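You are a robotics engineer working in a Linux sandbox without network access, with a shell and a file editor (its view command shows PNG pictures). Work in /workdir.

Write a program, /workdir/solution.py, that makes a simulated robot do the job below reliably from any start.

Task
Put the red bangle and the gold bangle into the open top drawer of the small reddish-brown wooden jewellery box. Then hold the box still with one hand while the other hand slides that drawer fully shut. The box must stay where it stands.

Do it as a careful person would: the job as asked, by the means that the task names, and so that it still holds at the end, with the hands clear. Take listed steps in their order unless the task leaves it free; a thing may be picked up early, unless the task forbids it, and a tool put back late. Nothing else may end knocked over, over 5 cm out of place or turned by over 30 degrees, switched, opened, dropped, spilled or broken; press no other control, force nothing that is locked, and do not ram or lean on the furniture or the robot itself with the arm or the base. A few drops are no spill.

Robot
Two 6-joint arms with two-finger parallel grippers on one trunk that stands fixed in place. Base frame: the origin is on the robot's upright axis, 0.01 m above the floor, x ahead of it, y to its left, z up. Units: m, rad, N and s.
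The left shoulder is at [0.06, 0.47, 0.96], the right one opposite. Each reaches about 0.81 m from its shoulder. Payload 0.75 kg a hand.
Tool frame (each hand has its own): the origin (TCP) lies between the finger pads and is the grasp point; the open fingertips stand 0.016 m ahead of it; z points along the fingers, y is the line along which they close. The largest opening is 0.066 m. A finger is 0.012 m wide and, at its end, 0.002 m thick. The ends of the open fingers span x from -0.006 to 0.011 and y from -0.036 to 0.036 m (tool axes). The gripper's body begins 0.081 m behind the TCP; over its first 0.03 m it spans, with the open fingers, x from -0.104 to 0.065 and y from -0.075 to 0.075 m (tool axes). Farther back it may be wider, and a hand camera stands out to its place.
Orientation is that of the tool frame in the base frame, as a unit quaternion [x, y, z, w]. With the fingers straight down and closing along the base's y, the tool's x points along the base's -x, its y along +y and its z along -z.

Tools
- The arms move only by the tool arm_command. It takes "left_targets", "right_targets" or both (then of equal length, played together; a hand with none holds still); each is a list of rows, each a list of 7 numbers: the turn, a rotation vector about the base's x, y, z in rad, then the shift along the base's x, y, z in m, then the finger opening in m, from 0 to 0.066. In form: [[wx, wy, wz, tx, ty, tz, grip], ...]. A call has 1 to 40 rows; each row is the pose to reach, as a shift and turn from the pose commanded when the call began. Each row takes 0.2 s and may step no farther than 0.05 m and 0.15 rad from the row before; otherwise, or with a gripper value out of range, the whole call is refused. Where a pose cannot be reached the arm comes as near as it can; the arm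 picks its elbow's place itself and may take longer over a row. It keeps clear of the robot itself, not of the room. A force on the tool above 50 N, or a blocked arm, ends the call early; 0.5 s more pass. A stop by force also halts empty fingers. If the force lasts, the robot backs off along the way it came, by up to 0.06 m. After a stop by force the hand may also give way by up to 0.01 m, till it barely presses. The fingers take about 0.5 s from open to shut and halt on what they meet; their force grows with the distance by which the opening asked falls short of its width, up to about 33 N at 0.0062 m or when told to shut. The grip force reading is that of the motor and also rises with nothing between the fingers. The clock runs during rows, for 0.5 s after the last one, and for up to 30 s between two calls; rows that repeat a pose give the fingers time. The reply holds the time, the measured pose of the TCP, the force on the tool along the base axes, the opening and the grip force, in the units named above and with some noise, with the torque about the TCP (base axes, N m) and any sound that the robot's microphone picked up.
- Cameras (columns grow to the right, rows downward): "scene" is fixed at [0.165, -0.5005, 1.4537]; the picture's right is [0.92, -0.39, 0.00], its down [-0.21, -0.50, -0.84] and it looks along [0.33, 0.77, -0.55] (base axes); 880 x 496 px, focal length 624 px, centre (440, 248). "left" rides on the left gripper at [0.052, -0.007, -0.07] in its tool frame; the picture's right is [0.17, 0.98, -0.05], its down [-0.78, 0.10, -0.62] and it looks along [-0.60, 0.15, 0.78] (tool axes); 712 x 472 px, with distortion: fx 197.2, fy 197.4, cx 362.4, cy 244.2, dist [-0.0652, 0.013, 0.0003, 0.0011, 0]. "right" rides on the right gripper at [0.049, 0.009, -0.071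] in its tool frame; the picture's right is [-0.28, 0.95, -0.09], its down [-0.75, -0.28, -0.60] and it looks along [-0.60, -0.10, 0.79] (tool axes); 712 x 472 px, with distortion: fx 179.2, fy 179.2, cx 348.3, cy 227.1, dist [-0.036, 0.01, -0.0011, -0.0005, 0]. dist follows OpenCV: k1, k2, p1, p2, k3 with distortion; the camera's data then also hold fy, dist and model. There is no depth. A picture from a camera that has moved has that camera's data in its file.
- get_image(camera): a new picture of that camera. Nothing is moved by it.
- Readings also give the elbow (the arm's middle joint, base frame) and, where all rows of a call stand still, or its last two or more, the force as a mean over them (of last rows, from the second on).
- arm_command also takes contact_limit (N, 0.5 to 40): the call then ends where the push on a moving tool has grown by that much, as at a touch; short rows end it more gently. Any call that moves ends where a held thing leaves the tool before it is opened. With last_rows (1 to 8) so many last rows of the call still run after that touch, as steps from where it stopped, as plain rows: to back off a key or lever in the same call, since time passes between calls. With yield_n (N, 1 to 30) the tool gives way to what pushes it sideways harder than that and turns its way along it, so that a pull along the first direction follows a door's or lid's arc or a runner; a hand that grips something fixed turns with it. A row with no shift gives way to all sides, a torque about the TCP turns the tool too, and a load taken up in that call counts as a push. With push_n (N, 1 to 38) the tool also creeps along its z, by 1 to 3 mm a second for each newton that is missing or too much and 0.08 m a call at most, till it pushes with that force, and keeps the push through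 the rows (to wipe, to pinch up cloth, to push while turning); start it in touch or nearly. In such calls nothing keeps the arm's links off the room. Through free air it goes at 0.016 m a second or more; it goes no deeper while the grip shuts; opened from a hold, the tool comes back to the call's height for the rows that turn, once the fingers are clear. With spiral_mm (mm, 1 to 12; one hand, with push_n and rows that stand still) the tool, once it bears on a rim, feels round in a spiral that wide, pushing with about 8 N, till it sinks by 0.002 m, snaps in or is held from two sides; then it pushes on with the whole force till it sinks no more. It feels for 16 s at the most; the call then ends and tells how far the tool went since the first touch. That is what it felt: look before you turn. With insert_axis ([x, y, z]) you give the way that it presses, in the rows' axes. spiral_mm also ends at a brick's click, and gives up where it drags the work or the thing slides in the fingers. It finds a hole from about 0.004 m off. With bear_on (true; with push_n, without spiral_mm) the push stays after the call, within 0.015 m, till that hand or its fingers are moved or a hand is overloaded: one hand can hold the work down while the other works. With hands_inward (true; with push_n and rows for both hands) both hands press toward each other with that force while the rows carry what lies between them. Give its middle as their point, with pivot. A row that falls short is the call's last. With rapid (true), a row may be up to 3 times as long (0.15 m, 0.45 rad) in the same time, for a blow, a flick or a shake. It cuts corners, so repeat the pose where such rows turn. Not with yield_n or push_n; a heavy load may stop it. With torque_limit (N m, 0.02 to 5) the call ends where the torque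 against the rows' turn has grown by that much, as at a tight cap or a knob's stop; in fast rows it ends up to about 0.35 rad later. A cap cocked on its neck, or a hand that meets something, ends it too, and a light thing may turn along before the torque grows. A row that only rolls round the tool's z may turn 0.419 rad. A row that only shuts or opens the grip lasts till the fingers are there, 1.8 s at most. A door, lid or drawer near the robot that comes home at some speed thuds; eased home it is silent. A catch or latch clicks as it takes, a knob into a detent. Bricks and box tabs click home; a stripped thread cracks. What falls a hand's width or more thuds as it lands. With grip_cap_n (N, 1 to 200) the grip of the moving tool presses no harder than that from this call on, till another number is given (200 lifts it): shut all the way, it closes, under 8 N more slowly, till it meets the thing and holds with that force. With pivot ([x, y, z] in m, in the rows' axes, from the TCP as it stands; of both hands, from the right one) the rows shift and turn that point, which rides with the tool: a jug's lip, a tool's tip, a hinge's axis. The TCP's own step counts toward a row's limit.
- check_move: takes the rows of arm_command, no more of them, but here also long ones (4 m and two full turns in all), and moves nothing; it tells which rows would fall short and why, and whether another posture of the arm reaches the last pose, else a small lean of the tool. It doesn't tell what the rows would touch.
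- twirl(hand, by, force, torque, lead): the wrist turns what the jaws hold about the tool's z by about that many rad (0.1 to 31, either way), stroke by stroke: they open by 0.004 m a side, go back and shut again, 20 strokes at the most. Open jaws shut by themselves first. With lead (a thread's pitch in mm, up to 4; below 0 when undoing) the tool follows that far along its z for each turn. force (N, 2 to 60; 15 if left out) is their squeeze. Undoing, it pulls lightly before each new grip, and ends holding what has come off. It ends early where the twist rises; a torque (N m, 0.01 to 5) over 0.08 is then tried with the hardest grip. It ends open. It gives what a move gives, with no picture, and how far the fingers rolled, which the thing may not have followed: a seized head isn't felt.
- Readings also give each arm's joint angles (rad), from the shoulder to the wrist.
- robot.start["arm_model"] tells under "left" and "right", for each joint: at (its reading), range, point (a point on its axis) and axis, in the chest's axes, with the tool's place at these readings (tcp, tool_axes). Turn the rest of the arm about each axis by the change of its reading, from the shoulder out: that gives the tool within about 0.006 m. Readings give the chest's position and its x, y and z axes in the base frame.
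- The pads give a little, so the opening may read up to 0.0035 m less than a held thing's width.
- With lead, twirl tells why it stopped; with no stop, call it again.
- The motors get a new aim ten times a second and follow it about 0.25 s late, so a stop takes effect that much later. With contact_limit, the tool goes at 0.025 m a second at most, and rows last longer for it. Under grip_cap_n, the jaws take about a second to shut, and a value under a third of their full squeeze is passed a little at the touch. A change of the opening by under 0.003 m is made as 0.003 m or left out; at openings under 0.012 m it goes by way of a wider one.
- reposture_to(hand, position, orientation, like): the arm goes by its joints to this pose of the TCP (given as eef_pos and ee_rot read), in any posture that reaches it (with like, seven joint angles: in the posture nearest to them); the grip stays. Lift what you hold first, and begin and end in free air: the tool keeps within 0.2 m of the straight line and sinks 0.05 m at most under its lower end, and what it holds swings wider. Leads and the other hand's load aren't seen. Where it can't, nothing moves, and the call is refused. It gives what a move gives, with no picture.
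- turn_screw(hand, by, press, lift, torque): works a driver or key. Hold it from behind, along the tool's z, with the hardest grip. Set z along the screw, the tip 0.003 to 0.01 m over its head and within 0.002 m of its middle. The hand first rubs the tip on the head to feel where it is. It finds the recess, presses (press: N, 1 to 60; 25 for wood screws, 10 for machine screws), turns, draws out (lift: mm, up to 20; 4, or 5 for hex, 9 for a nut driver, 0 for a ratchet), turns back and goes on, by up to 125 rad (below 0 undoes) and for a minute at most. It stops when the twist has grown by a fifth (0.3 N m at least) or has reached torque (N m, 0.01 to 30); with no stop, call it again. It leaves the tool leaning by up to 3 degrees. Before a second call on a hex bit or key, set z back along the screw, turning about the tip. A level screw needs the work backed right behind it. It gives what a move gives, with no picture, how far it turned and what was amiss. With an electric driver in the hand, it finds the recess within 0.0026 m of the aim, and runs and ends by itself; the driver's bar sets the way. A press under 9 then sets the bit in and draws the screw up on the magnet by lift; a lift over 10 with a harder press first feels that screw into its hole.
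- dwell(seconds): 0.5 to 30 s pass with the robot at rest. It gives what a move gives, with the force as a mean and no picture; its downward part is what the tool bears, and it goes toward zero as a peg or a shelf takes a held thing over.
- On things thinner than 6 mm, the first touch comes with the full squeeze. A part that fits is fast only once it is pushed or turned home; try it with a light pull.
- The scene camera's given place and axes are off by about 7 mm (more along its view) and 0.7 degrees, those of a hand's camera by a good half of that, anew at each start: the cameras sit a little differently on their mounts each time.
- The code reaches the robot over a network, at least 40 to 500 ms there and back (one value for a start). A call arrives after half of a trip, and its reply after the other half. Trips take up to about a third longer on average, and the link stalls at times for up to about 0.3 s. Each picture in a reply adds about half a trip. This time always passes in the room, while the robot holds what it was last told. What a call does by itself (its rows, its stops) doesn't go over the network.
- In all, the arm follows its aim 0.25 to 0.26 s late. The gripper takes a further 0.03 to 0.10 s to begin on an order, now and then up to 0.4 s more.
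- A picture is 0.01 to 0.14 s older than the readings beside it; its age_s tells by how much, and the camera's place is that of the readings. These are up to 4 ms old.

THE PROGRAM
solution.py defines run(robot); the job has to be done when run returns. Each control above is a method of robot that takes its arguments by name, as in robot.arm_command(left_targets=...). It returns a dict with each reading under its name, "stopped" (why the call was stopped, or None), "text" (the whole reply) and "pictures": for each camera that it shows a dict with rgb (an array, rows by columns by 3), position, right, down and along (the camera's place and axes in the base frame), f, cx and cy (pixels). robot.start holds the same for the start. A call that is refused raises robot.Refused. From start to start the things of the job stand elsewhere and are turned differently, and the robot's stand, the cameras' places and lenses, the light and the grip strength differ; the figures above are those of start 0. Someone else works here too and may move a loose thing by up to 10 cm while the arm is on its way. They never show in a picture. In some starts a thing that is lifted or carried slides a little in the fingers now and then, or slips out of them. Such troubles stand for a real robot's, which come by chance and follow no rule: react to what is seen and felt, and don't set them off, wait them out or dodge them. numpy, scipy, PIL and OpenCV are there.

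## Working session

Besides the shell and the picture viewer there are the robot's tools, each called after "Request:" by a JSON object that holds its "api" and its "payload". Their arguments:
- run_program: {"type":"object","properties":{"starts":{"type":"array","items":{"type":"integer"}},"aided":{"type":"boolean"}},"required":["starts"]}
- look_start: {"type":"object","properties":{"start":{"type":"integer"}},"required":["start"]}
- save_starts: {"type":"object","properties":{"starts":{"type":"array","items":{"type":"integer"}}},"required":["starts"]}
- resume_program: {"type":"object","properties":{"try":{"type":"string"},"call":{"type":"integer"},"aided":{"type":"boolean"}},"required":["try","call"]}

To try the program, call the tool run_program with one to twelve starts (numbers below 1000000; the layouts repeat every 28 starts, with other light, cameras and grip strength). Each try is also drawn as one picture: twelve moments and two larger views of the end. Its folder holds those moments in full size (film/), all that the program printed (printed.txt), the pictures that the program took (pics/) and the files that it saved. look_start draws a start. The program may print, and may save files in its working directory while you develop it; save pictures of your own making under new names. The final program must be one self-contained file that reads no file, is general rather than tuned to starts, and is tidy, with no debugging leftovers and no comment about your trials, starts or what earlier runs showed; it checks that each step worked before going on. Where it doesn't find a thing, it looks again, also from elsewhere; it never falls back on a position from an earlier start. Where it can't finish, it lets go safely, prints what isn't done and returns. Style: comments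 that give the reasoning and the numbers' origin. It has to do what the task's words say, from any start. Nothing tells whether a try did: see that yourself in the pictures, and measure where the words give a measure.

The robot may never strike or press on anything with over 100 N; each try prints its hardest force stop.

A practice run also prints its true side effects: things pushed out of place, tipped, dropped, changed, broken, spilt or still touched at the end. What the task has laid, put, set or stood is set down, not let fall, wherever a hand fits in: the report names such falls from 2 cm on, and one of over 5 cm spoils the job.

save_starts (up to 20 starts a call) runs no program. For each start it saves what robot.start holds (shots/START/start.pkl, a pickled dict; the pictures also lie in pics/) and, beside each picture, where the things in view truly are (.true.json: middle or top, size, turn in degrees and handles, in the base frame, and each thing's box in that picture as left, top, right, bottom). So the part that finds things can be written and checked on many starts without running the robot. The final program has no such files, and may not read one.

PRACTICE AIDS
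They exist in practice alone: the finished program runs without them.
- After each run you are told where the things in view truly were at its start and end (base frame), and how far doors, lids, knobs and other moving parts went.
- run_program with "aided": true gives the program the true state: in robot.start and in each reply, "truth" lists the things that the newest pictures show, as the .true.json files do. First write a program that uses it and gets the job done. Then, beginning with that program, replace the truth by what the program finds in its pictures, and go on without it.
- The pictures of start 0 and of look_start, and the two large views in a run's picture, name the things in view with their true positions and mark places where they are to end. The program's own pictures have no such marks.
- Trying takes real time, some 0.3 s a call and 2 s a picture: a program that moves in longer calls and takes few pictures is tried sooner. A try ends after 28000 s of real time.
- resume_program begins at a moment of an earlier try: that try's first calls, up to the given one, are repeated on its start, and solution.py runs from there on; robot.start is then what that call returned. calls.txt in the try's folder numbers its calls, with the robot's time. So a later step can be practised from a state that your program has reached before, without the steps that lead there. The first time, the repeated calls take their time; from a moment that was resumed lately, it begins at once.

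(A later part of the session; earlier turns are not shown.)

```bash
cd /workdir && cat parts/p4_rings* parts/p5_arm* parts/p6_world*
```

```text
# ---------------------------------------------------------------- finding bangles

def ring_evidence(view, box, centres, axes, count=32, radius=RING_RADIUS):
    """For each supposed bangle: how clearly a tube runs there (0 to 1), and how much more red
    than yellow the tube is.

    A tube differs from what lies on both sides of it in the same way, which no plain edge does.
    """
    eye, spokes = view.eye, circle(count)
    points = placed(centres, axes, radius * box.scale * spokes)
    tangents = np.cross(UP, spokes) @ np.swapaxes(axes, -1, -2)
    pixels, seen = view.project(points)
    aside = TUBE_RADIUS * box.scale * unit(np.cross(tangents, points - eye))
    aside = view.project(points + aside)[0] - pixels
    seen &= view.unmasked(pixels)
    suspect = box.may_hide(eye, centres, 1.5 * RING_RADIUS)
    seen[suspect] &= ~box.hides(eye, points[suspect].reshape(-1, 3)).reshape(-1, count)
    beyond = aside * 1.35 + unit(aside) * 1.2
    one, two = view.sample(pixels - beyond), view.sample(pixels + beyond)
    tube = [view.sample(pixels + share * aside) for share in (-0.55, 0, 0.55)]
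    ridge = np.maximum([((c - one) * (c - two)) @ CONTRAST ** 2 for c in tube], 0)
    ridge = (ridge / (ridge + 0.25 ** 2)).mean(0) * seen  # wood grain stays well under 0.25
    # A short visible arc proves little, so a quarter circle of doubt is always counted in.
    score = 1.25 * ridge.sum(1) / (seen.sum(1) + count / 4)
    redness = tube[1] @ (0, 1, -1)
    return score, (redness * ridge).sum(1) / (ridge.sum(1) + 1e-6)


def refine_ring(view, box, ring, pivot, shift, tilt, draws=300):
    """The best bangle near this one, by drawing poses ever closer round the best so far.
    `shift` and `tilt` are the spreads of its place and of its turn about `pivot`."""
    random = np.random.default_rng(0)
    prior = np.r_[np.broadcast_to(tilt, 3), np.broadcast_to(shift, 3)]
    mean, root = np.zeros(6), np.eye(6)
    for _ in range(6):
        trials = np.vstack([mean, mean + random.standard_normal((draws, 6)) @ root.T])
        twist = turn(trials[:, :3] * prior[:3])
        centres = pivot + twist @ (ring.centre - pivot) + trials[:, 3:] * prior[3:]
        score, redness = ring_evidence(view, box, centres, twist @ ring.axes)
        order = np.argsort(0.004 * (trials ** 2).sum(1) - score)[:20]
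        mean = trials[order[0]]
        root = np.linalg.cholesky(0.7 * np.cov(trials[order].T) + 1e-4 * np.eye(6))
    best = order[0]
    return Ring(centres[best], twist[best] @ ring.axes), score[best], redness[best]


def rings_among(view, box, centres, tilt):
    """The bangles that lie at any of these places, each with its score and redness."""
    pixels, inside = view.project(centres)
    centres = centres[inside]
    if len(centres) == 0:
        return []
    rough = np.concatenate([ring_evidence(view, box, part, np.eye(3), 10)[0]
                            for part in np.array_split(centres, 1 + len(centres) // 5000)])
    centres = centres[np.argsort(-rough)[:600]]
    score = ring_evidence(view, box, centres, np.eye(3))[0]
    found = []
    while len(found) < 4 and score.max() > 0.15:
        centre = centres[score.argmax()]
        score[norm(centres - centre) < 0.015] = 0
        # From close by, its size in the picture tells its height as well.
        spread = (0.002, 0.002, 0.001 + 0.0025 * (tilt > 0.05 or norm(centre - view.eye) < 0.2))
        ring, clearness, redness = refine_ring(view, box, Ring(centre), centre, spread, tilt)
        # Among clutter any circle finds some lines, but the inside of a bangle is plain.
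        clutter = ring_evidence(view, box, ring.centre[None], ring.axes, radius=RING_RADIUS / 2)[0]
        found.append((ring, clearness - max(clutter.item() - 0.25, 0), redness))
    return found


# ---------------------------------------------------------------- the arms

# Joints, from the shoulder out: heading, lean of the upper arm, bend of the elbow, roll of the
# forearm, pitch of the wrist, twist of the hand. Each trails its command by its play and droops
# by its sag. Both were fitted to commands and readings: rad, and rad per metre of reach.
PLAY = np.array([(0.004, 0.006, 0.006, 0.004, 0.005, 0.004), (0, 0.03, 0, 0, 0, 0)])
SAG = np.array([(0, -0.002, 0.004, 0, 0, 0), (0, 0.058, 0.01, 0, 0, 0)])
# Plans keep this far from the joints' stops, so that corrections and the above have room.
RESERVE = np.array([0.1, 0.04, 0.12, 0.15, 0.05, 0.12])


class Arm:
    """One arm: its geometry, where it truly is, and moves that allow for its softness."""

    def __init__(self, robot, readings, hand):
        self.robot, self.readings, self.hand = robot, readings, hand
        model = readings["arm_model"][hand]
        points = np.array([model["point"][i] for i in (1, 3, 5)] + [model["tcp"]])
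        links = np.diff(points, axis=0)
        self.shoulder = points[0] + readings["chest position"]
        self.lengths = norm(links)
        # The left arm mirrors the right. The upper arm has a kink, so a reading of zero at the
        # elbow is not a straight arm. The third reading belongs to no joint.
        mirror = np.sign(model["axis"][0][2])
        kink = model["at"][3] - np.arccos(unit(links[0]) @ unit(links[1]))
        self.signs = np.array([mirror, 1, 1, mirror, 1, mirror])
        self.zero = np.array([0, kink, -kink, 0, 0, 0])
        self.stops = np.delete(model["range"], 2, 0).T + self.zero + [[0.02], [-0.02]]
        # One posture only: elbow up, wrist bent down, neither of them quite straight.
        self.stops[0, [2, 4]] = 0.12, 0.1
        self.joint_error, self.tool_error = np.zeros(6), np.zeros(6)
        self.command, self.command_known = self.joints, False
        self.side, self.bias = np.zeros(6), np.zeros(6)
        self.grip, self.trail = WIDE_OPEN, []
        position, axes = self.forward(self.joints)[:2]
        self.camera = Camera(readings["pictures"][hand])
        self.eye = (self.camera.position - position) @ axes
        self.eye_axes = axes.T @ self.camera.axes
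        # At home the arm is over the robot's own stand, the hand as high as it starts.
        self.inward = -np.sign(self.shoulder[1])
        self.home = np.array([1.3 * self.inward, -0.2, 1.44, 0, 1.9, 0])

    @property
    def joints(self):
        return np.delete(self.readings[self.hand + "_joint angles"], 2) * self.signs + self.zero

    @property
    def opening(self):
        return self.readings[self.hand + "_opening"]

    @property
    def holds_tube(self):
        return self.grip == 0 and 0.002 < self.opening < 0.013  # it is 8 mm thick; the pads give

    def forward(self, joints):
        """The tool's position and axes, the elbow and the wrist, as the robot reckons them."""
        heading, lean, bend, roll, pitch, twist = np.moveaxis(joints, -1, 0)
        upper = about("z", heading) @ about("y", lean)
        fore = upper @ about("y", bend)
        axes = fore @ about("z", roll) @ about("y", pitch) @ about("z", twist)
        elbow = self.shoulder + self.lengths[0] * upper[..., 2]
        wrist = elbow + self.lengths[1] * fore[..., 2]
        return wrist + self.lengths[2] * axes[..., 2], axes, elbow, wrist

    def pose(self, joints=None):
        """Where the tool truly is, by the errors that pictures and touches have shown."""
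        joints = self.joints if joints is None else joints
        position, axes = self.forward(joints + self.joint_error)[:2]
        return position + axes @ self.tool_error[3:], axes @ turn(self.tool_error[:3])

    def solve(self, position, axes):
        """The joints for a true pose. Out of reach, the elbow comes out straight."""
        axes = axes @ turn(-self.tool_error[:3])
        wrist = position - axes @ (self.tool_error[3:] + self.lengths[2] * UP) - self.shoulder
        x, y, z = np.moveaxis(wrist, -1, 0)
        upper, fore = self.lengths[:2]
        bend = np.arccos(np.clip((norm(wrist) ** 2 - upper ** 2 - fore ** 2) / (2 * upper * fore),
                                 -1, 1))
        heading = np.arctan2(y, x)
        lean = (np.arctan2(np.hypot(x, y), z)
                - np.arctan2(fore * np.sin(bend), upper + fore * np.cos(bend)))
        rest = about("y", -lean - bend) @ about("z", -heading) @ axes
        return np.stack([heading, lean, bend, np.arctan2(rest[..., 1, 2], rest[..., 0, 2]),
                         np.arccos(np.clip(rest[..., 2, 2], -1, 1)),
                         np.arctan2(rest[..., 2, 1], -rest[..., 2, 0])], -1) - self.joint_error

    def heading_to(self, points):
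        return np.arctan2(points[..., 1] - self.shoulder[1], points[..., 0] - self.shoulder[0])

    def parts(self):
        """The convex parts of the hand and then of the two links, where they are now."""
        position, axes, elbow, wrist = self.forward(self.joints)
        corners = 0.035 * combinations((-1, 1), (-1, 1), (-1, 1)).T
        return ([placed(position, axes, part) for part in hand_outline(self.opening, self.eye)]
                + [np.vstack([end + corners, elbow + corners]) for end in (self.shoulder, wrist)])

    def send(self, rows):
        reply = self.robot.arm_command(**{self.hand + "_targets": np.asarray(rows).tolist()})
        self.readings.update(reply)
        trouble = reply["stopped"] or next((key for key in reply if "out of reach" in key), None)
        if trouble:
            self.command, self.command_known = self.joints, False
            raise Failed(f"the {self.hand} arm stopped: {trouble}")

        """Stops pressing on what the fingertips touch, so that they can slide, and moves them."""
        self.follow(self.joints[None], 0.012, touching=True)
        self.grip = opening
        self.send([[0, 0, 0, 0, 0, 0, opening]])

    def regain_command(self):
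        """Rows count from the commanded pose, which no reading tells. At the start and after a
        stop it is set anew, in free air, by the one call that takes an absolute pose."""
        if self.command_known:
            return
        position, axes = self.forward(self.joints)[:2]
        command = self.joints
        try:
            self.readings.update(self.robot.reposture_to(
                hand=self.hand, position=position.tolist(),
                orientation=Rotation.from_matrix(axes).as_quat().tolist(),
                like=self.readings[self.hand + "_joint angles"]))
        except self.robot.Refused:
            return  # the estimate is a centimetre off at most, and `follow` learns that
        self.command, self.command_known = command, True

    def lead(self, joints):
        """How far the command must lie from the joints for them to come to rest there."""
        reach = self.lengths[:2] @ np.sin([joints[1], joints[1] + joints[2]])
        return (1, abs(reach)) @ PLAY * self.side - (1, reach) @ SAG + self.bias

    def follow(self, path, step, touching=False):
        """Runs through closely spaced joint poses, `step` metres a row."""
        commands = [self.command]
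        for joints, change in zip(path, np.diff(path, axis=0, prepend=path[:1])):
            # A joint that turns back has its play taken up within its first 0.006 rad.
            self.side = np.clip(self.side + change / 0.003, -1, 1)
            commands.append(np.clip(joints + self.lead(joints), *self.stops))
        position, axes = self.forward(np.array(commands))[:2]
        turning = norm(turn_of(axes[1:] @ np.swapaxes(axes[:-1], 1, 2)))
        rows = np.maximum(norm(np.diff(position, axis=0)) / step, turning / 0.12) + 1e-9
        rows = np.r_[0, np.cumsum(rows)]
        even = np.linspace(0, rows[-1], 2 + int(rows[-1]))[1:]
        commands = np.stack([np.interp(even, rows, joint) for joint in np.transpose(commands)], 1)
        # 24 rows of 0.12 rad stay under the half turn at which a rotation vector flips.
        for part in np.array_split(commands, 1 + (len(commands) - 1) // 24):
            start, start_axes = self.forward(self.command)[:2]
            position, axes = self.forward(part)[:2]
            self.send(np.c_[turn_of(axes @ start_axes.T), position - start,
                            np.full(len(part), self.grip)])
            self.command = part[-1]
        if not touching:
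            lag = self.command - self.lead(self.joints) - self.joints
            if norm(self.pose(self.joints + lag)[0] - self.pose()[0]) > 0.03:
                raise Failed(f"something holds the {self.hand} arm back")
            self.bias = np.clip(self.bias + 0.6 * lag, -0.03, 0.03)

    def line(self, start, position, axes):
        """Joint poses along the straight line from the joints `start` to a pose."""
        here, here_axes = self.pose(start)
        twist = turn_of(axes @ here_axes.T)
        share = np.linspace(0, 1, 3 + int(norm(position - here) / 0.001 + norm(twist) / 0.005))
        return self.solve(here + np.outer(share, position - here),
                          turn(np.outer(share, twist)) @ here_axes)

    def glide(self, position, axes, step=0.012):
        """Goes straight to a pose through free air, and corrects what is left over."""
        self.trail.append(self.joints)
        bias = self.bias
        for allowed in (0.003, 0.0045, 0.0055):
            self.follow(self.line(self.joints, position, axes), step)
            if norm(self.pose()[0] - position) < allowed:
                return
        self.bias = bias
        raise Failed(f"something is in the {self.hand} hand's way")

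    def back_out(self, lift=0.0):
        """Rises by `lift`, then retraces the short moves that led into a tight spot."""
        stations, self.trail = self.trail[::-1], []
        if lift:
            position, axes = self.pose()
            stations = [self.solve(position + lift * UP, axes)] + [
                joints for joints in stations if self.pose(joints)[0][2] > position[2] + lift]
        if stations:
            self.follow(np.vstack([self.line(one, *self.pose(two))
                                   for one, two in zip([self.joints] + stations, stations)]), 0.01)

    def creep(self, way, depths):
        """Commands the hand to these depths along `way`, one by one. After each it yields how far
        the hand has truly gone, how long it has been stuck (m), and the force read against it."""
        self.trail.append(self.joints)
        start, axes = self.pose()
        aim, went, stuck = self.joints, 0.0, 0.0
        for depth, step in zip(depths, np.diff(depths, prepend=0)):
            path = self.line(aim, start + way * depth, axes)
            self.follow(path, 0.006, touching=True)
            aim, gain = path[-1], (self.pose()[0] - start) @ way - went
            went += gain
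            stuck = max(stuck + 0.75 * step - gain, 0)  # in free air this drains away again
            yield went, stuck, -way @ self.readings[self.hand + "_wrist_force"]

    def touch_down(self, gap, beyond, firmness=0.003, force=-np.inf):
        """Sinks until the hand rests on what is expected `gap` below, and the force read has
        grown by `force`. Returns how far it sank, or None if it met nothing."""
        pushes = []
        for went, stuck, push in self.creep(-UP, np.arange(0.003, gap + beyond + 0.05, 0.003)):
            pushes.append(push)
            # Each millimetre stuck presses with about 1 N, at full stretch with 0.25 N.
            pressing = push - np.median(pushes[:3]) > force or stuck > 0.028
            # Friction too stalls the arm for a moment, so a stop that comes early has to last.
            if pressing and stuck > firmness + 0.004 * (went < gap - 0.006):
                return went
            if went > gap + beyond:
                break
        return None


# ---------------------------------------------------------------- what is known

# The filter's state, in rows of six: the box's pose, the scene camera's error, and for each
# hand the error of its joints, that of its tool, and a passing error that belongs to the present
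# posture. The spreads are the task's figures for these errors.
BOX, SCENE = 0, 1
JOINTS, TOOL, PASSING = range(3)
HAND_ROW = {"left": 2, "right": 5}
SPREADS = np.array([(0.02, 0.02, 0.008, 0.1, 0.04, 0.004),
                    (0.007, 0.007, 0.007, 0.004, 0.004, 0.008)]
                   + [(0.005, 0.006, 0.006, 0.01, 0.01, 0.01),
                      (0.04, 0.04, 0.04, 0.003, 0.003, 0.003),
                      (0.012, 0.012, 0.012, 0.002, 0.002, 0.002)] * 2)
NUDGED = np.array([0.001, 0.001, 0, 0.005, 0, 0.001])  # what work in the drawer may do to the box
# A ground plan of all that the arms can reach, in cells of a centimetre.
CELL, PLAN_CORNER, PLAN_SHAPE = 0.01, np.array([-0.4, -1.2]), (150, 240)
CELLS = np.moveaxis(np.indices(PLAN_SHAPE), 0, -1) * CELL + PLAN_CORNER
COLOURS = ("red", "gold")
# Bangles mostly score over 0.8; other things up to 0.6 on the table and 0.7 in the drawer.
TABLE_SCORE, TRAY_SCORE = 0.64, 0.74
RED_FROM = 0.28  # redness is about 0.9 for the red bangle and -0.3 for the gold one


def grid(xs, ys, z, pitch):
    x, y = np.meshgrid(np.arange(*xs, pitch), np.arange(*ys, pitch))
    return np.stack([x.ravel(), y.ravel(), np.full(x.size, z)], 1)


def cells_of(points):
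    cells = ((points[..., :2] - PLAN_CORNER) / CELL).round().astype(np.int32)
    return tuple(cells[..., i].clip(0, size - 1) for i, size in enumerate(PLAN_SHAPE))


def outside_hull(points):
    """For each cell, how far it lies outside the points' convex hull in the ground plan."""
    outside = np.ones(PLAN_SHAPE, np.uint8)
    cv2.fillConvexPoly(outside, cv2.convexHull(np.stack(cells_of(points)[::-1], 1)), 0)
    return CELL * ndimage.distance_transform_edt(outside)


class World:
    """The box, the bangles, the bare table and the hands' errors, kept up from each picture."""

    def __init__(self, robot):
        self.robot = robot
        readings = dict(robot.start)
        self.arms = {hand: Arm(robot, readings, hand) for hand in HANDS}
        self.state, self.cov = np.zeros(SPREADS.shape), np.diag(SPREADS.ravel() ** 2)
        self.measured_at = {hand: arm.joints for hand, arm in self.arms.items()}
        self.mount_errors = {hand: [] for hand in HANDS}
        self.box = None
        self.bangles, self.lain = {}, []
        self.expected = dict.fromkeys(COLOURS, np.zeros(3))
        self.bare = np.zeros(PLAN_SHAPE, bool)
        self.own_room = [points for arm in self.arms.values()
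                         for points in arm.parts() + [arm.shoulder + 0.25 * circle(12)]]

    def other(self, arm):
        return next(other for other in self.arms.values() if other is not arm)

    # The filter

    def loosen(self, row, spreads, keep=1.0):
        """Lets one row of the state change; `keep` is how much of its old value lasts."""
        part = slice(6 * row, 6 * row + 6)
        self.state[row] *= keep
        self.cov[part] *= keep
        self.cov[:, part] *= keep
        self.cov[part, part] += np.diag(np.square(spreads))

    def mapping(self, name):
        """The matrix that gives the box's pose and this camera's error from the state."""
        matrix = np.zeros((12,) + SPREADS.shape)
        matrix[:6, BOX] = np.eye(6)
        if name == "scene":
            matrix[6:, SCENE] = np.eye(6)
            return matrix.reshape(12, -1)
        arm, row = self.arms[name], HAND_ROW[name]
        keep = np.exp(-norm(arm.joints - self.measured_at[name]))
        self.loosen(row + PASSING, SPREADS[row + PASSING] * np.sqrt(1 - keep ** 2), keep)
        self.measured_at[name] = arm.joints
        position, axes = arm.forward(arm.joints)[:2]
        moved, moved_axes = arm.forward(arm.joints + 1e-4 * np.eye(6))[:2]
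        matrix[6:, row + JOINTS] = np.c_[turn_of(axes.T @ moved_axes), (moved - position) @ axes].T / 1e-4
        matrix[6:, row + TOOL] = matrix[6:, row + PASSING] = np.eye(6)
        return matrix.reshape(12, -1)

    def absorb(self, matrix, fitted, information):
        """Takes in a measurement: what matrix @ state came out as, and how much it told."""
        before = matrix @ self.cov @ matrix.T
        after = np.linalg.inv(np.linalg.inv(before) + information)
        gain = self.cov @ matrix.T @ np.linalg.inv(before)
        self.state += (gain @ (fitted - matrix @ self.state.ravel())).reshape(-1, 6)
        self.cov -= gain @ (before - after) @ gain.T
        self.box = Box(self.state[BOX])
        for hand, row in HAND_ROW.items():
            self.arms[hand].joint_error = self.state[row + JOINTS].copy()
            self.arms[hand].tool_error = self.state[row + TOOL] + self.state[row + PASSING]

    def touched(self, arm, point, height):
        """This point of the hand rests on the level surface at this height of the box."""
        position, axes = arm.pose()
        way = np.r_[0, 0, -1, 0, -height, 0, np.cross(point - position, UP) @ axes, UP @ axes]
        matrix = (way @ self.mapping(arm.hand))[None]
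        gap = point[2] - self.box.world(height * UP)[2]
        spread, noise = (matrix @ self.cov @ matrix.T).item(), 0.0015 ** 2
        self.absorb(matrix, matrix @ self.state.ravel() - gap * spread / (spread + noise), 1 / noise)

    def drawer_pushed(self, left):
        """A hand has pushed the drawer to within about this distance of shut."""
        self.state[BOX, 5] = np.clip(left / self.box.scale, 0, self.box.travel)
        self.loosen(BOX, (0.002, 0.002, 0, 0.02, 0, 0.005))
        self.box = Box(self.state[BOX])

    # Pictures

    def picture(self, name):
        picture = self.robot.get_image(camera=name)["pictures"][name]
        if name == "scene":
            view = View(name, picture)
            view.mask_out([part for arm in self.arms.values() for part in arm.parts()])
        else:
            arm = self.arms[name]
            view = View(name, picture, *arm.forward(arm.joints)[:2])
            self.correct_mount(view, arm.opening)
            view.mask_out(arm.parts()[:5] + self.other(arm).parts())
        view.robot_mask = cv2.dilate(view.robot_mask, np.ones((11, 11), np.uint8))
        return view

    def correct_mount(self, view, opening):
        """Sets a hand's camera where its pictures of the open fingers have shown it to be."""
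        errors = self.mount_errors[view.name]
        if opening > 0.03:
            error, share = fit_fingers(view, opening)
            if share > 0.5:
                errors.append(error)
        if errors:
            view.position, view.axes = view.true_pose(np.median(errors, 0))

    def measure_box(self, view):
        """Fits the box to a picture and, if it does fit, learns from that."""
        matrix = self.mapping(view.name)
        fitted, information, share, count = fit_box(view, matrix @ self.state.ravel(),
                                                    matrix @ self.cov @ matrix.T)
        # True fits have about 0.7 of the outline on edges, false ones 0.3; a short outline
        # fits anywhere.
        view.shows_box = share > 0.45 + 5 / (count + 1)
        if view.shows_box:
            self.absorb(matrix, fitted, information)
        view.error = (matrix @ self.state.ravel())[6:]

    def search_box(self, view):
        """Looks for the box anywhere in a picture. Returns whether it is there."""
        matrix = self.mapping(view.name)
        error = (matrix @ self.state.ravel())[6:]
        view.error = error
        box_cov = np.diag(SPREADS[BOX] ** 2)
        grows = np.eye(6)
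        grows[2, 4] = DRESSER_HEIGHT
        box_cov = grows @ box_cov @ grows.T
        cov = np.zeros((12, 12))
        cov[:6, :6], cov[6:, 6:] = box_cov, (matrix @ self.cov @ matrix.T)[6:, 6:]
        fits = [fit_box(view, np.r_[guess, error], cov)
                for cast in (-0.15, 0, 0.15, 0.3) for guess in box_guesses(view, cast)]
        fitted, _, share, count = max(fits, key=lambda fit: fit[2] * np.sqrt(fit[3]))
        if share < 0.52 or count < 110:  # the whole outline has about 200 points
            return False
        self.loosen(BOX, np.zeros(6), keep=0)
        self.state[BOX], self.cov[:6, :6] = fitted[:6], box_cov
        self.box = Box(self.state[BOX])
        return True

    def sees(self, view, points):
        """Pixels of the points, and whether each is in plain sight."""
        pixels, seen = view.project(points)
        seen &= view.unmasked(pixels)
        seen[seen] = ~self.box.hides(view.eye, points[seen])
        return pixels, seen

    def note_bare_table(self, view):
        """Marks the cells that have the colour of the table round the box: nothing stands there."""
        points = np.c_[CELLS.reshape(-1, 2), np.full(self.bare.size, self.box.table)]
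        pixels, seen = self.sees(view, points)
        local = self.box.local(points)
        beside = seen & (norm(local) < 0.2) & (local[:, 1] < 0)
        if beside.sum() > 50:
            colours = view.sample(pixels.reshape(PLAN_SHAPE + (2,))).reshape(-1, 3)
            off = colours - np.median(colours[beside], 0)
            alike = (np.abs(off[:, 0]) < 1.0) & (norm(off[:, 1:]) < 0.15)
            self.bare |= (seen & alike).reshape(PLAN_SHAPE)

    def table_places(self, pitch):
        """Places on the table where a bangle may lie: they start up to 0.32 m from the box's
        middle and may be moved by 0.1 m."""
        places = grid((-0.43, 0.43), (-0.36, 0.22), TUBE_RADIUS, pitch)
        beside = block_distance(places, (-HALF_W, -HALF_D, 0), (HALF_W, HALF_D, HEIGHT))
        return self.box.world(places[(beside > RING_RADIUS) & (norm(places) < 0.43)])

    def spare_places(self, ring):
        """Where else this bangle could lie. The table surely reaches from the box's foot to
        wherever a bangle has lain."""
        foot = self.box.world(combinations((-HALF_W, HALF_W), (-HALF_D, HALF_D), [0]).T)
        off_table = outside_hull(np.vstack([foot] + [each.points(0.5) for each in self.lain]))
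        places = self.table_places(0.03)
        places = places[(off_table + self.unknown_ground()[1])[cells_of(places)] == 0]
        for other in self.bangles.values():
            places = places[(norm(places - other.centre) > 0.1) | (other is ring)]
        return places

    def tray_places(self, pitch):
        across = TRAY_X - RING_RADIUS
        places = grid((-across, across), (TRAY_Y[0] + RING_RADIUS, TRAY_Y[1] - RING_RADIUS),
                      TRAY_Z[0] + TUBE_RADIUS, pitch)
        return self.box.world(places + self.box.pull)

    def in_tray(self, ring):
        place = self.box.local(ring.centre) - self.box.pull
        return block_distance(place, *zip((-TRAY_X, TRAY_X), TRAY_Y, TRAY_Z)) < 0

    def note_bangles(self, view):
        """Notes the bangles that a picture shows on the table and in the drawer."""
        found = []
        for places, tilt, least in ((self.table_places(0.003), 0.01, TABLE_SCORE),
                                    (self.tray_places(0.003), 0.08, TRAY_SCORE)):
            for ring, score, redness in rings_among(view, self.box, places, tilt):
                # Where a bangle was last seen or laid, less evidence will do.
                red, gold = (int(norm(ring.centre - self.expected[each]) < 0.02) for each in COLOURS)
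                if score + 0.12 * (red or gold) > least:
                    colour = "red" if redness + 0.15 * (red - gold) > RED_FROM else "gold"
                    found.append((score, colour, ring))
        view.bangles = {colour: ring for _, colour, ring in sorted(found, key=first)}
        self.bangles.update(view.bangles)
        self.expected.update({colour: ring.centre for colour, ring in view.bangles.items()})
        self.lain += [ring for ring in view.bangles.values() if not self.in_tray(ring)
                      and all(norm(ring.centre - old.centre) > CELL for old in self.lain)]

    def study(self, view):
        self.measure_box(view)
        self.note_bare_table(view)
        self.note_bangles(view)
        return view

    def look(self, name):
        return self.study(self.picture(name))

    def unknown_ground(self):
        """Two maps of how far each cell lies inside ground that may be taken: by tall things,
        which stand behind the work, and by low ones, which may stand anywhere off the way to it."""
        shoulders = [arm.shoulder for arm in self.arms.values()]
        things = [self.box.edges()]
        things += [ring.points(1.5 * self.box.scale) for ring in self.lain]
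        tall = np.maximum(outside_hull(np.vstack(self.own_room + things)) - 0.04, 0)
        free = np.any([outside_hull(np.vstack(shoulders + [each])) < 0.025 for each in things], 0)
        # Specks of glare or grain are no things; round the rest goes a margin of two cells.
        taken = ndimage.binary_opening(~(free | self.bare), np.ones((2, 2)))
        taken = ndimage.distance_transform_edt(~taken) < 2.5
        return tall, CELL * ndimage.distance_transform_edt(taken)
```

```bash
cd /workdir && cat parts/p7_plan*
```

```text
# ---------------------------------------------------------------- choosing poses

BARRED = 100.0        # the cost from which a pose is not taken
PINCH_OPEN = 0.036    # one finger inside the bangle and one outside, each 14 mm from the tube
NEARLY_SHUT = 0.017   # just clear of the tube, and of the drawer's walls
GRASP_TILTS = (-44, -37, -28, -16, 0, 16, 27, 37, 45)  # degrees; beyond, the hand meets the table
# Where a bangle may be brought in the drawer: x, 6 mm from either side or in the middle, and
# the height above the floor. The raised slots are for lying on the other bangle, and for a hand
# at full stretch, whose flat fingers meet the drawer's rim just before the bangle touches down.
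SLOTS = combinations((-0.039, 0, 0.039), (0, 2 * TUBE_RADIUS, 0.012)).T
SPINS = about("z", np.radians(np.arange(0, 360, 10)))
HOVER = 0.05
SKIM = 0.02           # fingertips this high pass over a bangle
STANDOFF = 0.012      # moves through free air end this far before a touch
LINK_RADIUS = 0.033
LEVER = np.array([0.65, 0.65, 0.4, 0.2, 0.2, 0.1])  # about so many metres per radian of a joint


def pointing(heading, tilt, twist=0.0):
    """Tool axes with the fingers tilted from straight down toward a heading, and twisted."""
    return about("z", heading) @ about("y", np.pi - tilt) @ about("z", twist)


def leading_point(axes, way):
    """The point of the fingertips that touches first along `way`, in the tool's frame."""
    slant = np.clip((axes[..., 0] @ way) / 0.3, -1, 1)
    return TIP + np.multiply.outer(slant, (TIP_HALF, 0, 0))


def touching_at(point, axes, way):
    """The tool's position when its fingertips, moving along `way`, touch at this point."""
    return point - turned(axes, leading_point(axes, way))


def fingertip(arm):
    """The lowest point of this hand's fingertips."""
    position, axes = arm.pose()
    return position + axes @ leading_point(axes, -UP)


@dataclass
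class Grasp:
    """A pinch of a bangle: the tool's pose, the bangle in the tool's frame, and the shift from
    there to where the hand comes from."""
    cost: float
    arm: Arm
    position: np.ndarray
    axes: np.ndarray
    held: Ring
    way_out: np.ndarray


class Planner:
    """Costs of poses and ways for one arm; `alone` supposes that the other one has gone home."""

    def __init__(self, world, arm, alone=False):
        self.arm, self.box = arm, world.box
        self.tall, self.low = world.unknown_ground()
        other = world.other(arm)
        joints = other.home if alone else other.joints
        self.other = self.body(other, joints[None], other.opening)[0][0]

    @staticmethod
    def body(arm, joints, opening):
        """Points of the hand and the links at these joints, their radii, and how far each is
        from the fingertips."""
        hand = np.vstack(hand_outline(opening, arm.eye))
        elbow, wrist = arm.forward(joints)[2:]
        links = np.r_[np.linspace(elbow, wrist, 8), np.linspace(elbow, arm.shoulder, 8)[1:5]]
        points = np.concatenate([placed(*arm.pose(joints), hand), links.swapaxes(0, 1)], 1)
        from_tips = block_distance(hand, TIP - (0, opening / 2, 0), TIP + (0, opening / 2, 0))
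        return (points, np.r_[np.zeros(len(hand)), np.full(len(links), LINK_RADIUS)],
                np.r_[from_tips, np.ones(len(links))])

    def strain(self, joints):
        """The cost of each pose by its nearness to the joints' stops. A straight elbow counts
        double: there, friction reads as a force large enough to stop the arm."""
        room = np.minimum(joints - self.arm.stops[0], self.arm.stops[1] - joints) - RESERVE
        nearness = ramp(room, np.array([0.2, 0.15, 0.45, 0.3, 0.2, 0.15]), 0)
        return nearness ** 2 @ (1, 1, 2, 1, 1, 1) + BARRED * (room.min(-1) < 0)

    def crowding(self, joints, opening, held=None, touching=False, margin=0.0, box=None):
        """The cost of each pose by its nearness to the box, the table and the other arm, and by
        its reaching over unknown ground."""
        arm, box = self.arm, box or self.box
        points, radius, from_tips = self.body(arm, joints, opening)
        # The hand's direction is less sure than its fingertips' place, so the room that a point
        # wants grows with its distance from them.
        flank = np.clip(0.2 * (from_tips - 0.015), 0, 0.028) + margin
        wanted = flank if touching else np.minimum(0.006 + 0.15 * from_tips, 0.028) + margin
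        if held:
            ring = placed(*arm.pose(joints), held.points(box.scale))
            points = np.concatenate([points, ring], 1)
            radius, flank, wanted = (np.pad(each, (0, ring.shape[1]), constant_values=value)
                                     for each, value in ((radius, TUBE_RADIUS * box.scale),
                                                         (flank, margin), (wanted, 0.005 + margin)))
        height = points[..., 2] - box.table - radius
        shares = np.array([
            ((box.distance(points) - radius)[:, wanted > 0.003] / wanted[wanted > 0.003]).min(1),
            (height[:, flank > 0.003] / flank[flank > 0.003]).min(1),
            self.gap(points[:, ::-3], self.other) / 0.04]).clip(-1, 2)
        cells = cells_of(points)
        unknown = self.tall[cells] + self.low[cells] * (height < HEIGHT * box.scale)
        cost = (8 * np.maximum(1 - shares, 0) ** 2 + 0.5 * ramp(shares, 2, 1)).sum(0)
        return cost + 40 * unknown.max(1) + BARRED * (shares.min(0) < 0.2)

    def cost(self, joints, opening, **how):
        cost = self.strain(joints)
        reached = cost < BARRED
        if reached.any():
            cost[reached] += self.crowding(joints[reached], opening, **how)
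        return cost

    @staticmethod
    def gap(bodies, other):
        """Each body's distance from another one, less a link's radius; 0.1 m at most."""
        gaps = np.full(bodies.shape[:2], 0.1 + LINK_RADIUS)
        near = block_distance(bodies, other.min(0), other.max(0)) < gaps
        gaps[near] = np.minimum(KDTree(other).query(bodies[near])[0], gaps[near])
        return gaps.min(1) - LINK_RADIUS

    def path_cost(self, positions, axes, opening, least=0.0, **how):
        """The highest cost along straight moves through these positions, `least` at least.
        The first position only says where the moves begin."""
        cost = least + np.zeros(len(axes))
        for start, end in zip(positions, positions[1:]):
            free = cost < BARRED
            if free.any():
                before, joints = (self.arm.solve(each[free], axes[free]) for each in (start, end))
                whirl = np.abs(joints - before).max(1)  # a nearly straight wrist swings round
                cost[free] = np.maximum(cost[free], self.cost(joints, opening, **how)
                                        + 3 * ramp(whirl, 0.4, 0.9) + BARRED * (whirl > 0.9))
        return cost

    def vias(self, ends, held, count=150):
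        """Free poses for a way between two ends: above it, drawn back, and round either end."""
        arm, random = self.arm, np.random.default_rng(0)

        def between(one, two):
            return one + random.uniform(-0.2, 1.2, (count, 1)).clip(0, 1) * (two - one)

        def leaning(position, axes):  # fingers that lean outward reach farther
            sideways = about("z", arm.heading_to(position))[..., 1]
            lean = random.uniform(-0.5, 0.1, (count, 1))
            return arm.solve(position, turn(sideways * lean) @ axes)

        places, axes = arm.pose(ends)
        above = leaning(between(*places) + random.uniform(0, 0.2, (count, 1)) * UP,
                        arm.pose(between(*ends))[1])
        drawn_back = np.c_[between(*ends)[:, :3], between(*ends)[:, 3:]]
        raised, folded = random.uniform(0, 0.7, (2, count))
        drawn_back[:, [1, 2, 4]] += np.c_[-raised - folded / 2, folded,
                                          (raised - folded / 2) * random.random(count)]
        around = [leaning(place + random.normal((0, 0, 0.04), 0.05, (count, 3)), each)
                  for place, each in zip(places, axes)]
        chosen = []
        for poses in [above, drawn_back] + around:
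            cost = self.cost(poses, arm.grip, held=held, margin=0.02)
            order = np.argsort(cost // 3, kind="stable")[:18]
            chosen.append(poses[order[cost[order] < BARRED]])
        return np.vstack(chosen)

    def leg_cost(self, poses, ends, held):
        """The mean cost along one leg of a way, and whether the leg is barred."""
        cost = self.crowding(poses, self.arm.grip, held, margin=0.015)
        # An end may be close to things, and the arm has to get there or away all the same.
        at_end = norm((poses[:, None] - ends) * LEVER).min(1) < 0.03
        barred = np.any((cost >= BARRED) & ~at_end)
        cost = (1 + cost % BARRED) ** 2 / 2 + self.strain(poses) % BARRED
        if held:  # should it slip, it is to land flat on the dresser and not on the floor
            position, axes = self.arm.pose(poses)
            beeline = np.linspace(*self.arm.pose(ends)[0][:, :2], 30)
            stray = norm(position[:, None, :2] - beeline).min(1)
            cost += np.clip(100 * (stray - 0.015), 0, 20) + 10 * (1 - (axes @ held.axes)[:, 2, 2])
        return cost.mean(), barred

    def route(self, goal, held=None):
        """Closely spaced joint poses along the cheapest way from here to the goal, through any
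        of the vias. A leg is only checked once a cheapest way uses it."""
        ends = np.array([self.arm.joints, goal])
        nodes = np.vstack([ends, self.arm.home, self.vias(ends, held)])
        length = norm((nodes[:, None] - nodes) * LEVER) + 1e-6
        weight, checked = length + 0.05, set()
        while True:
            before = csgraph.dijkstra(weight, indices=0, return_predecessors=True)[1]
            legs = [(before[1], 1)]
            while legs[0][0] != 0:
                legs.insert(0, (before[legs[0][0]], legs[0][0]))
            if checked.issuperset(legs):
                break
            for one, two in set(legs) - checked:
                poses = np.linspace(nodes[one], nodes[two], 3 + int(length[one, two] / 0.015))
                cost, barred = self.leg_cost(poses, ends, held)
                weight[one, two] += 0.5 * cost * length[one, two] + BARRED * barred
                weight[two, one] = weight[one, two]
                checked |= {(one, two), (two, one)}
        if sum(weight[leg] for leg in legs) >= BARRED:
            raise Failed(f"the {self.arm.hand} arm has no free way")
        return np.vstack([np.linspace(nodes[one], nodes[two], 2 + int(length[one, two] / 0.002))
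                          for one, two in legs])

    def viewpoint(self, targets, used, count=3000):
        """Joints from which the hand's camera sees the most of these points and of the box,
        away from the last few of the places `used` before."""
        arm, box, random = self.arm, self.box, np.random.default_rng(len(used))
        targets = random.permutation(targets)[:60]
        edges = box.edges()[::12]
        position = random.choice(targets, count) + random.uniform(-0.2, 0.2, (count, 3))
        position += random.uniform(0, 0.4, (count, 1)) * (arm.shoulder - position)
        position[:, 2] = box.world(HEIGHT * UP)[2] + random.uniform(0.02, 0.18, count)
        axes = pointing(arm.heading_to(position) + random.normal(0, 0.4, count),
                        random.uniform(-0.3, 0.9, count), random.normal(0, 0.9, count))
        joints = arm.solve(position, axes)
        eyes = position + axes @ arm.eye
        points = np.vstack([targets, edges])
        local = (points - eyes[:, None]) @ axes @ arm.eye_axes
        # The fingers fill the picture below its middle, far things come out small, and what is
        # planned at the picture's border may fall outside it.
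        pixels, inside = arm.camera.lens(local)
        border = np.minimum(pixels, arm.camera.size - pixels).min(-1)
        worth = inside * (local[..., 1] < 0) * ramp(norm(local), 0.7, 0.2) * ramp(border, 0, 50)
        worth *= np.concatenate([np.full(len(each), 10 / len(each)) for each in (targets, edges)])
        score = -0.3 * norm(joints - arm.joints) - self.strain(joints)
        for eye in used[-3:]:
            score -= 3 * ramp(norm(eyes - eye), 0.12, 0.02)
        best = np.argsort(-worth.sum(1) - score)[:300]
        score = score[best] - self.crowding(joints[best], arm.grip, margin=0.04)
        score += [worth[i] @ ~box.hides(eyes[i], points) for i in best]
        if score.max() < -BARRED / 2:
            raise Failed(f"the {arm.hand} hand has no place to look from")
        return joints[best[score.argmax()]]

    def grasps(self, ring):
        """The best pinch of a bangle's tube for each way of holding it. The fingers close along
        a spoke and tilt along the tube, so both reach the table. Only to get under the open
        drawer may they also lean a little across it."""
        scale, found = self.box.scale, []
        cramped = self.box.distance(ring.centre[None] + KNOB_Z * scale * UP)[0] < 0.045
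        for lean, tilt, side in itertools.product((0, -0.2, 0.2) if cramped else [0],
                                                  np.radians(GRASP_TILTS), (-1, 1)):
            axes = SPINS @ about("x", lean) @ pointing(0.0, tilt)
            pinch = ring.centre + side * RING_RADIUS * scale * SPINS[..., 1]
            position = touching_at(pinch - TUBE_RADIUS * scale * UP, axes, -UP)
            cost = self.path_cost([position, position + SKIM * UP, position], axes, PINCH_OPEN)
            # The hand comes from above or, under the open drawer, low and from behind.
            ways = np.array([np.tile(HOVER * UP, (len(axes), 1)),
                             1.3 * SKIM * UP - 0.07 * unit(axes[..., 2] * (1, 1, 0))])
            costs = np.array([self.path_cost([position, position + way], axes, PINCH_OPEN, cost,
                                             margin=0.008) for way in ways[:1 + bool(tilt)]])
            costs[1:] += 0.5
            cost = costs.min(0) + 1.5 * tilt ** 2 + 10 * abs(lean)
            # The hand cannot twist through its stop, so keep the best on either side of it.
            twist = self.arm.solve(position, axes)[:, 5]
            for i in {np.argmin(cost + BARRED * (sign * twist < 0)) for sign in (-1, 1)}:
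                held = Ring((ring.centre - position[i]) @ axes[i], axes[i].T)
                found.append(Grasp(cost[i], self.arm, position[i], axes[i], held,
                                   ways[costs[:, i].argmin(), i]))
        return sorted(found, key=lambda grasp: grasp.cost)

    def set_down(self, held, slot, start):
        """The best way, from the joints `start`, to lay the held bangle at a slot: cost,
        positions from above the drawer down to the slot, and the tool's axes.

        The bangle sinks through the middle of the opening and moves back under the box's top, so
        that it lands behind the finger rings. It may be tipped a little, for more reach or
        because it has turned in the fingers.
        """
        arm, box = self.arm, self.box
        heading = about("z", arm.heading_to(box.world((slot[0], -HALF_D, 0))))
        axes = np.concatenate([SPINS @ arm.pose(start)[1]] + [
            heading @ about("y", -tip) @ SPINS @ held.axes.T for tip in np.radians((0, 7, 14))])
        behind, axes = np.repeat((0.005, -0.002), len(axes)), np.concatenate([axes, axes])
        tip = norm((axes @ held.axes)[:, :2, 2])
        middle = (TRAY_Y[0] - box.travel - HALF_D) / 2
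        back = TRINKETS_Y - box.travel + RING_RADIUS + TUBE_RADIUS + behind
        floor = TRAY_Z[0] + slot[1] + TUBE_RADIUS + RING_RADIUS * tip
        passage = (TRAY_Z[0] + slot[1] + HEIGHT - BOARD) / 2
        way = [(middle - 0.003, floor + 0.055), (middle + 0.003, passage + 0.005),
               ((middle + back) / 2, passage + 0.002), (back, passage), (back, floor)]
        positions = [box.world(np.stack(np.broadcast_arrays(slot[0], y, z), -1))
                     - axes @ held.centre for y, z in way]
        cost = self.path_cost(positions[-2:], axes, NEARLY_SHUT, touching=True)
        cost = self.path_cost(positions[::-1], axes, NEARLY_SHUT, cost, held=held)
        cost += 25 * tip ** 2 + 1.5 * (behind < 0) + norm(arm.solve(positions[0], axes) - start) / 2
        i = cost.argmin()
        return cost[i], [position[i] for position in positions], axes[i]

    def best_set_down(self, held, costs, start, below=BARRED):
        """The same for the best slot, where each has a cost of its own."""
        best = below, None, None
        for wish, slot in sorted(zip(costs, SLOTS), key=first):
            if wish < best[0]:
                cost, path, axes = self.set_down(held, slot, start)
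                best = min(best, (wish + cost, path, axes), key=first)
        return best

    def set_on_table(self, grasp, spot):
        """The same pinch, with the bangle lying at another spot of the table."""
        axes = SPINS @ grasp.axes
        position = spot - axes @ grasp.held.centre
        cost = self.path_cost([position, position + HOVER * UP, position], axes, PINCH_OPEN)
        i = cost.argmin()
        return Grasp(cost[i], self.arm, position[i], axes[i], grasp.held, HOVER * UP)

    def presses(self, points, way, stages, tilts):
        """Poses in which the shut fingertips press along `way` at one of the box's points, the
        cheapest first: costs, points, axes and bodies. `stages` lists the tool's shifts during
        the press, each with the box as it is then."""
        point, aside, tilt, twist = combinations(
            range(len(points)), np.radians((-50, -25, 0, 25, 50)), np.radians(tilts),
            np.radians((-135, -90, -45, 0, 45, 90, 135)))
        points = np.array(points)[point.astype(int)]
        axes = pointing(self.arm.heading_to(self.box.world(points)) + aside, tilt, twist)
        position = touching_at(self.box.world(points), axes, way)
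        cost = np.max([self.cost(self.arm.solve(position + shift, axes), 0, touching=True, box=box)
                       for shift, box in stages], 0)
        # Best is a press roughly along the fingers, near the box's middle, with the wrist not wrung.
        cost += (3 * ramp(axes[..., 2] @ way, 0.8, 0) + 10 * np.abs(points[:, 0])
                 + 0.3 * norm(self.arm.solve(position, axes)[:, [3, 5]]))
        best = np.argsort(cost)[:min(120, np.sum(cost < BARRED))]
        if len(best) == 0:
            return []
        bodies = np.concatenate([self.body(self.arm, self.arm.solve(position[best] + shift, axes[best]),
                                           0)[0][:, ::-3] for shift, _ in stages], 1)
        return list(zip(cost[best], points[best], axes[best], bodies))

    def holds(self):
        """Presses on the box's top; a hand at the end of its reach takes a front corner."""
        points = combinations((-0.08, -0.055, -0.025, 0, 0.025, 0.055, 0.08), (-0.055, -0.035),
                              [HEIGHT]).T
        corners = combinations((-0.09, -0.085, 0.085, 0.09), (-0.065, -0.06), [HEIGHT]).T
        stages = [(0 * UP, self.box), (0.03 * UP, self.box)]
        return (self.presses(points, -UP, stages, (0, 15, 30, 42, 52, 60))
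                or self.presses(np.vstack([points, corners]), -UP, stages, range(62, 82, 2)))

    def pushes(self):
        """Presses on the drawer's front beside its knob, from open to shut."""
        box, way = self.box, self.box.axes[:, 1]
        points = combinations((-0.065, -0.05, -0.033, 0.033, 0.05, 0.065),
                              [FRONT_Y[0] - box.travel], [KNOB_Z])
        shut = Box(np.r_[box.origin, box.yaw, box.scale, 0])
        return self.presses(points.T, way, [(box.travel * box.scale * way, shut), (-0.03 * way, box)],
                            (35, 50, 65, 80))


def slot_costs(taken=np.inf):
    """What speaks against each slot, with the other bangle lying at this x."""
    overlaps = np.abs(SLOTS[:, 0] - taken) < 2 * (RING_RADIUS + TUBE_RADIUS)
    return 400 * SLOTS[:, 1] + overlaps * (2 + BARRED * (SLOTS[:, 1] == 0))


def plan_transfer(world, ring, costs):
    """The cost and the grasp of the cheapest way to take a bangle to a slot."""
    best = BARRED, None
    planners = {arm: Planner(world, arm, alone=True) for arm in world.arms.values()}
    grasps = [grasp for planner in planners.values() for grasp in planner.grasps(ring)]
    for grasp in sorted(grasps, key=lambda grasp: grasp.cost):
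        start = grasp.arm.solve(grasp.position, grasp.axes)
        cost, path, _ = planners[grasp.arm].best_set_down(grasp.held, costs, start,
                                                          below=best[0] - grasp.cost)
        if path:
            best = grasp.cost + cost, grasp
    return best


def plan_relay(world, ring, costs):
    """For a bangle that no hand can both take and lay in: a pinch where it lies, and the same
    pinch at a spot of the table from which a hand can."""
    best = BARRED, None, None
    planners = [Planner(world, arm, alone=True) for arm in world.arms.values()]
    grasps = [(planner, grasp) for planner in planners for grasp in planner.grasps(ring)[:8]]
    for count, spot in enumerate(np.random.default_rng(0).permutation(world.spare_places(ring))):
        if count >= 12 and best[0] < BARRED:
            break
        moves = [(grasp, planner.set_on_table(grasp, spot)) for planner, grasp in grasps]
        here, there = min(moves, key=lambda move: move[0].cost + move[1].cost)
        if here.cost + there.cost < best[0]:
            cost = here.cost + there.cost + plan_transfer(world, Ring(spot), costs)[0]
            best = min(best, (cost, here, there), key=first)
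    return best


def plan_closing(world):
    """The cheapest pair of a hold and a push whose hands keep apart, with either hand in either
    part. Returns arm, point of the box and tool axes for the hold and for the push."""
    best, least = None, BARRED
    for holder in world.arms.values():
        pusher = world.other(holder)
        pushes = Planner(world, pusher, alone=True).pushes()
        holds = Planner(world, holder, alone=True).holds() if pushes else []
        for cost, point, axes, body in holds:
            if cost + pushes[0][0] >= least:
                break
            gap = Planner.gap(np.array([push[3] for push in pushes]), body)
            # A push in line with the hold cannot turn the box about it.
            total = (cost + np.array([push[0] + 20 * abs(push[1][0] - point[0]) for push in pushes])
                     + 8 * ramp(gap, 0.04, 0) ** 2 + BARRED * (gap < 0))
            if total.min() < least:
                least = total.min()
                best = (holder, point, axes), (pusher, *pushes[total.argmin()][1:3])
    if best is None:
        raise Failed("the two hands cannot reach the box together")
    return best
```

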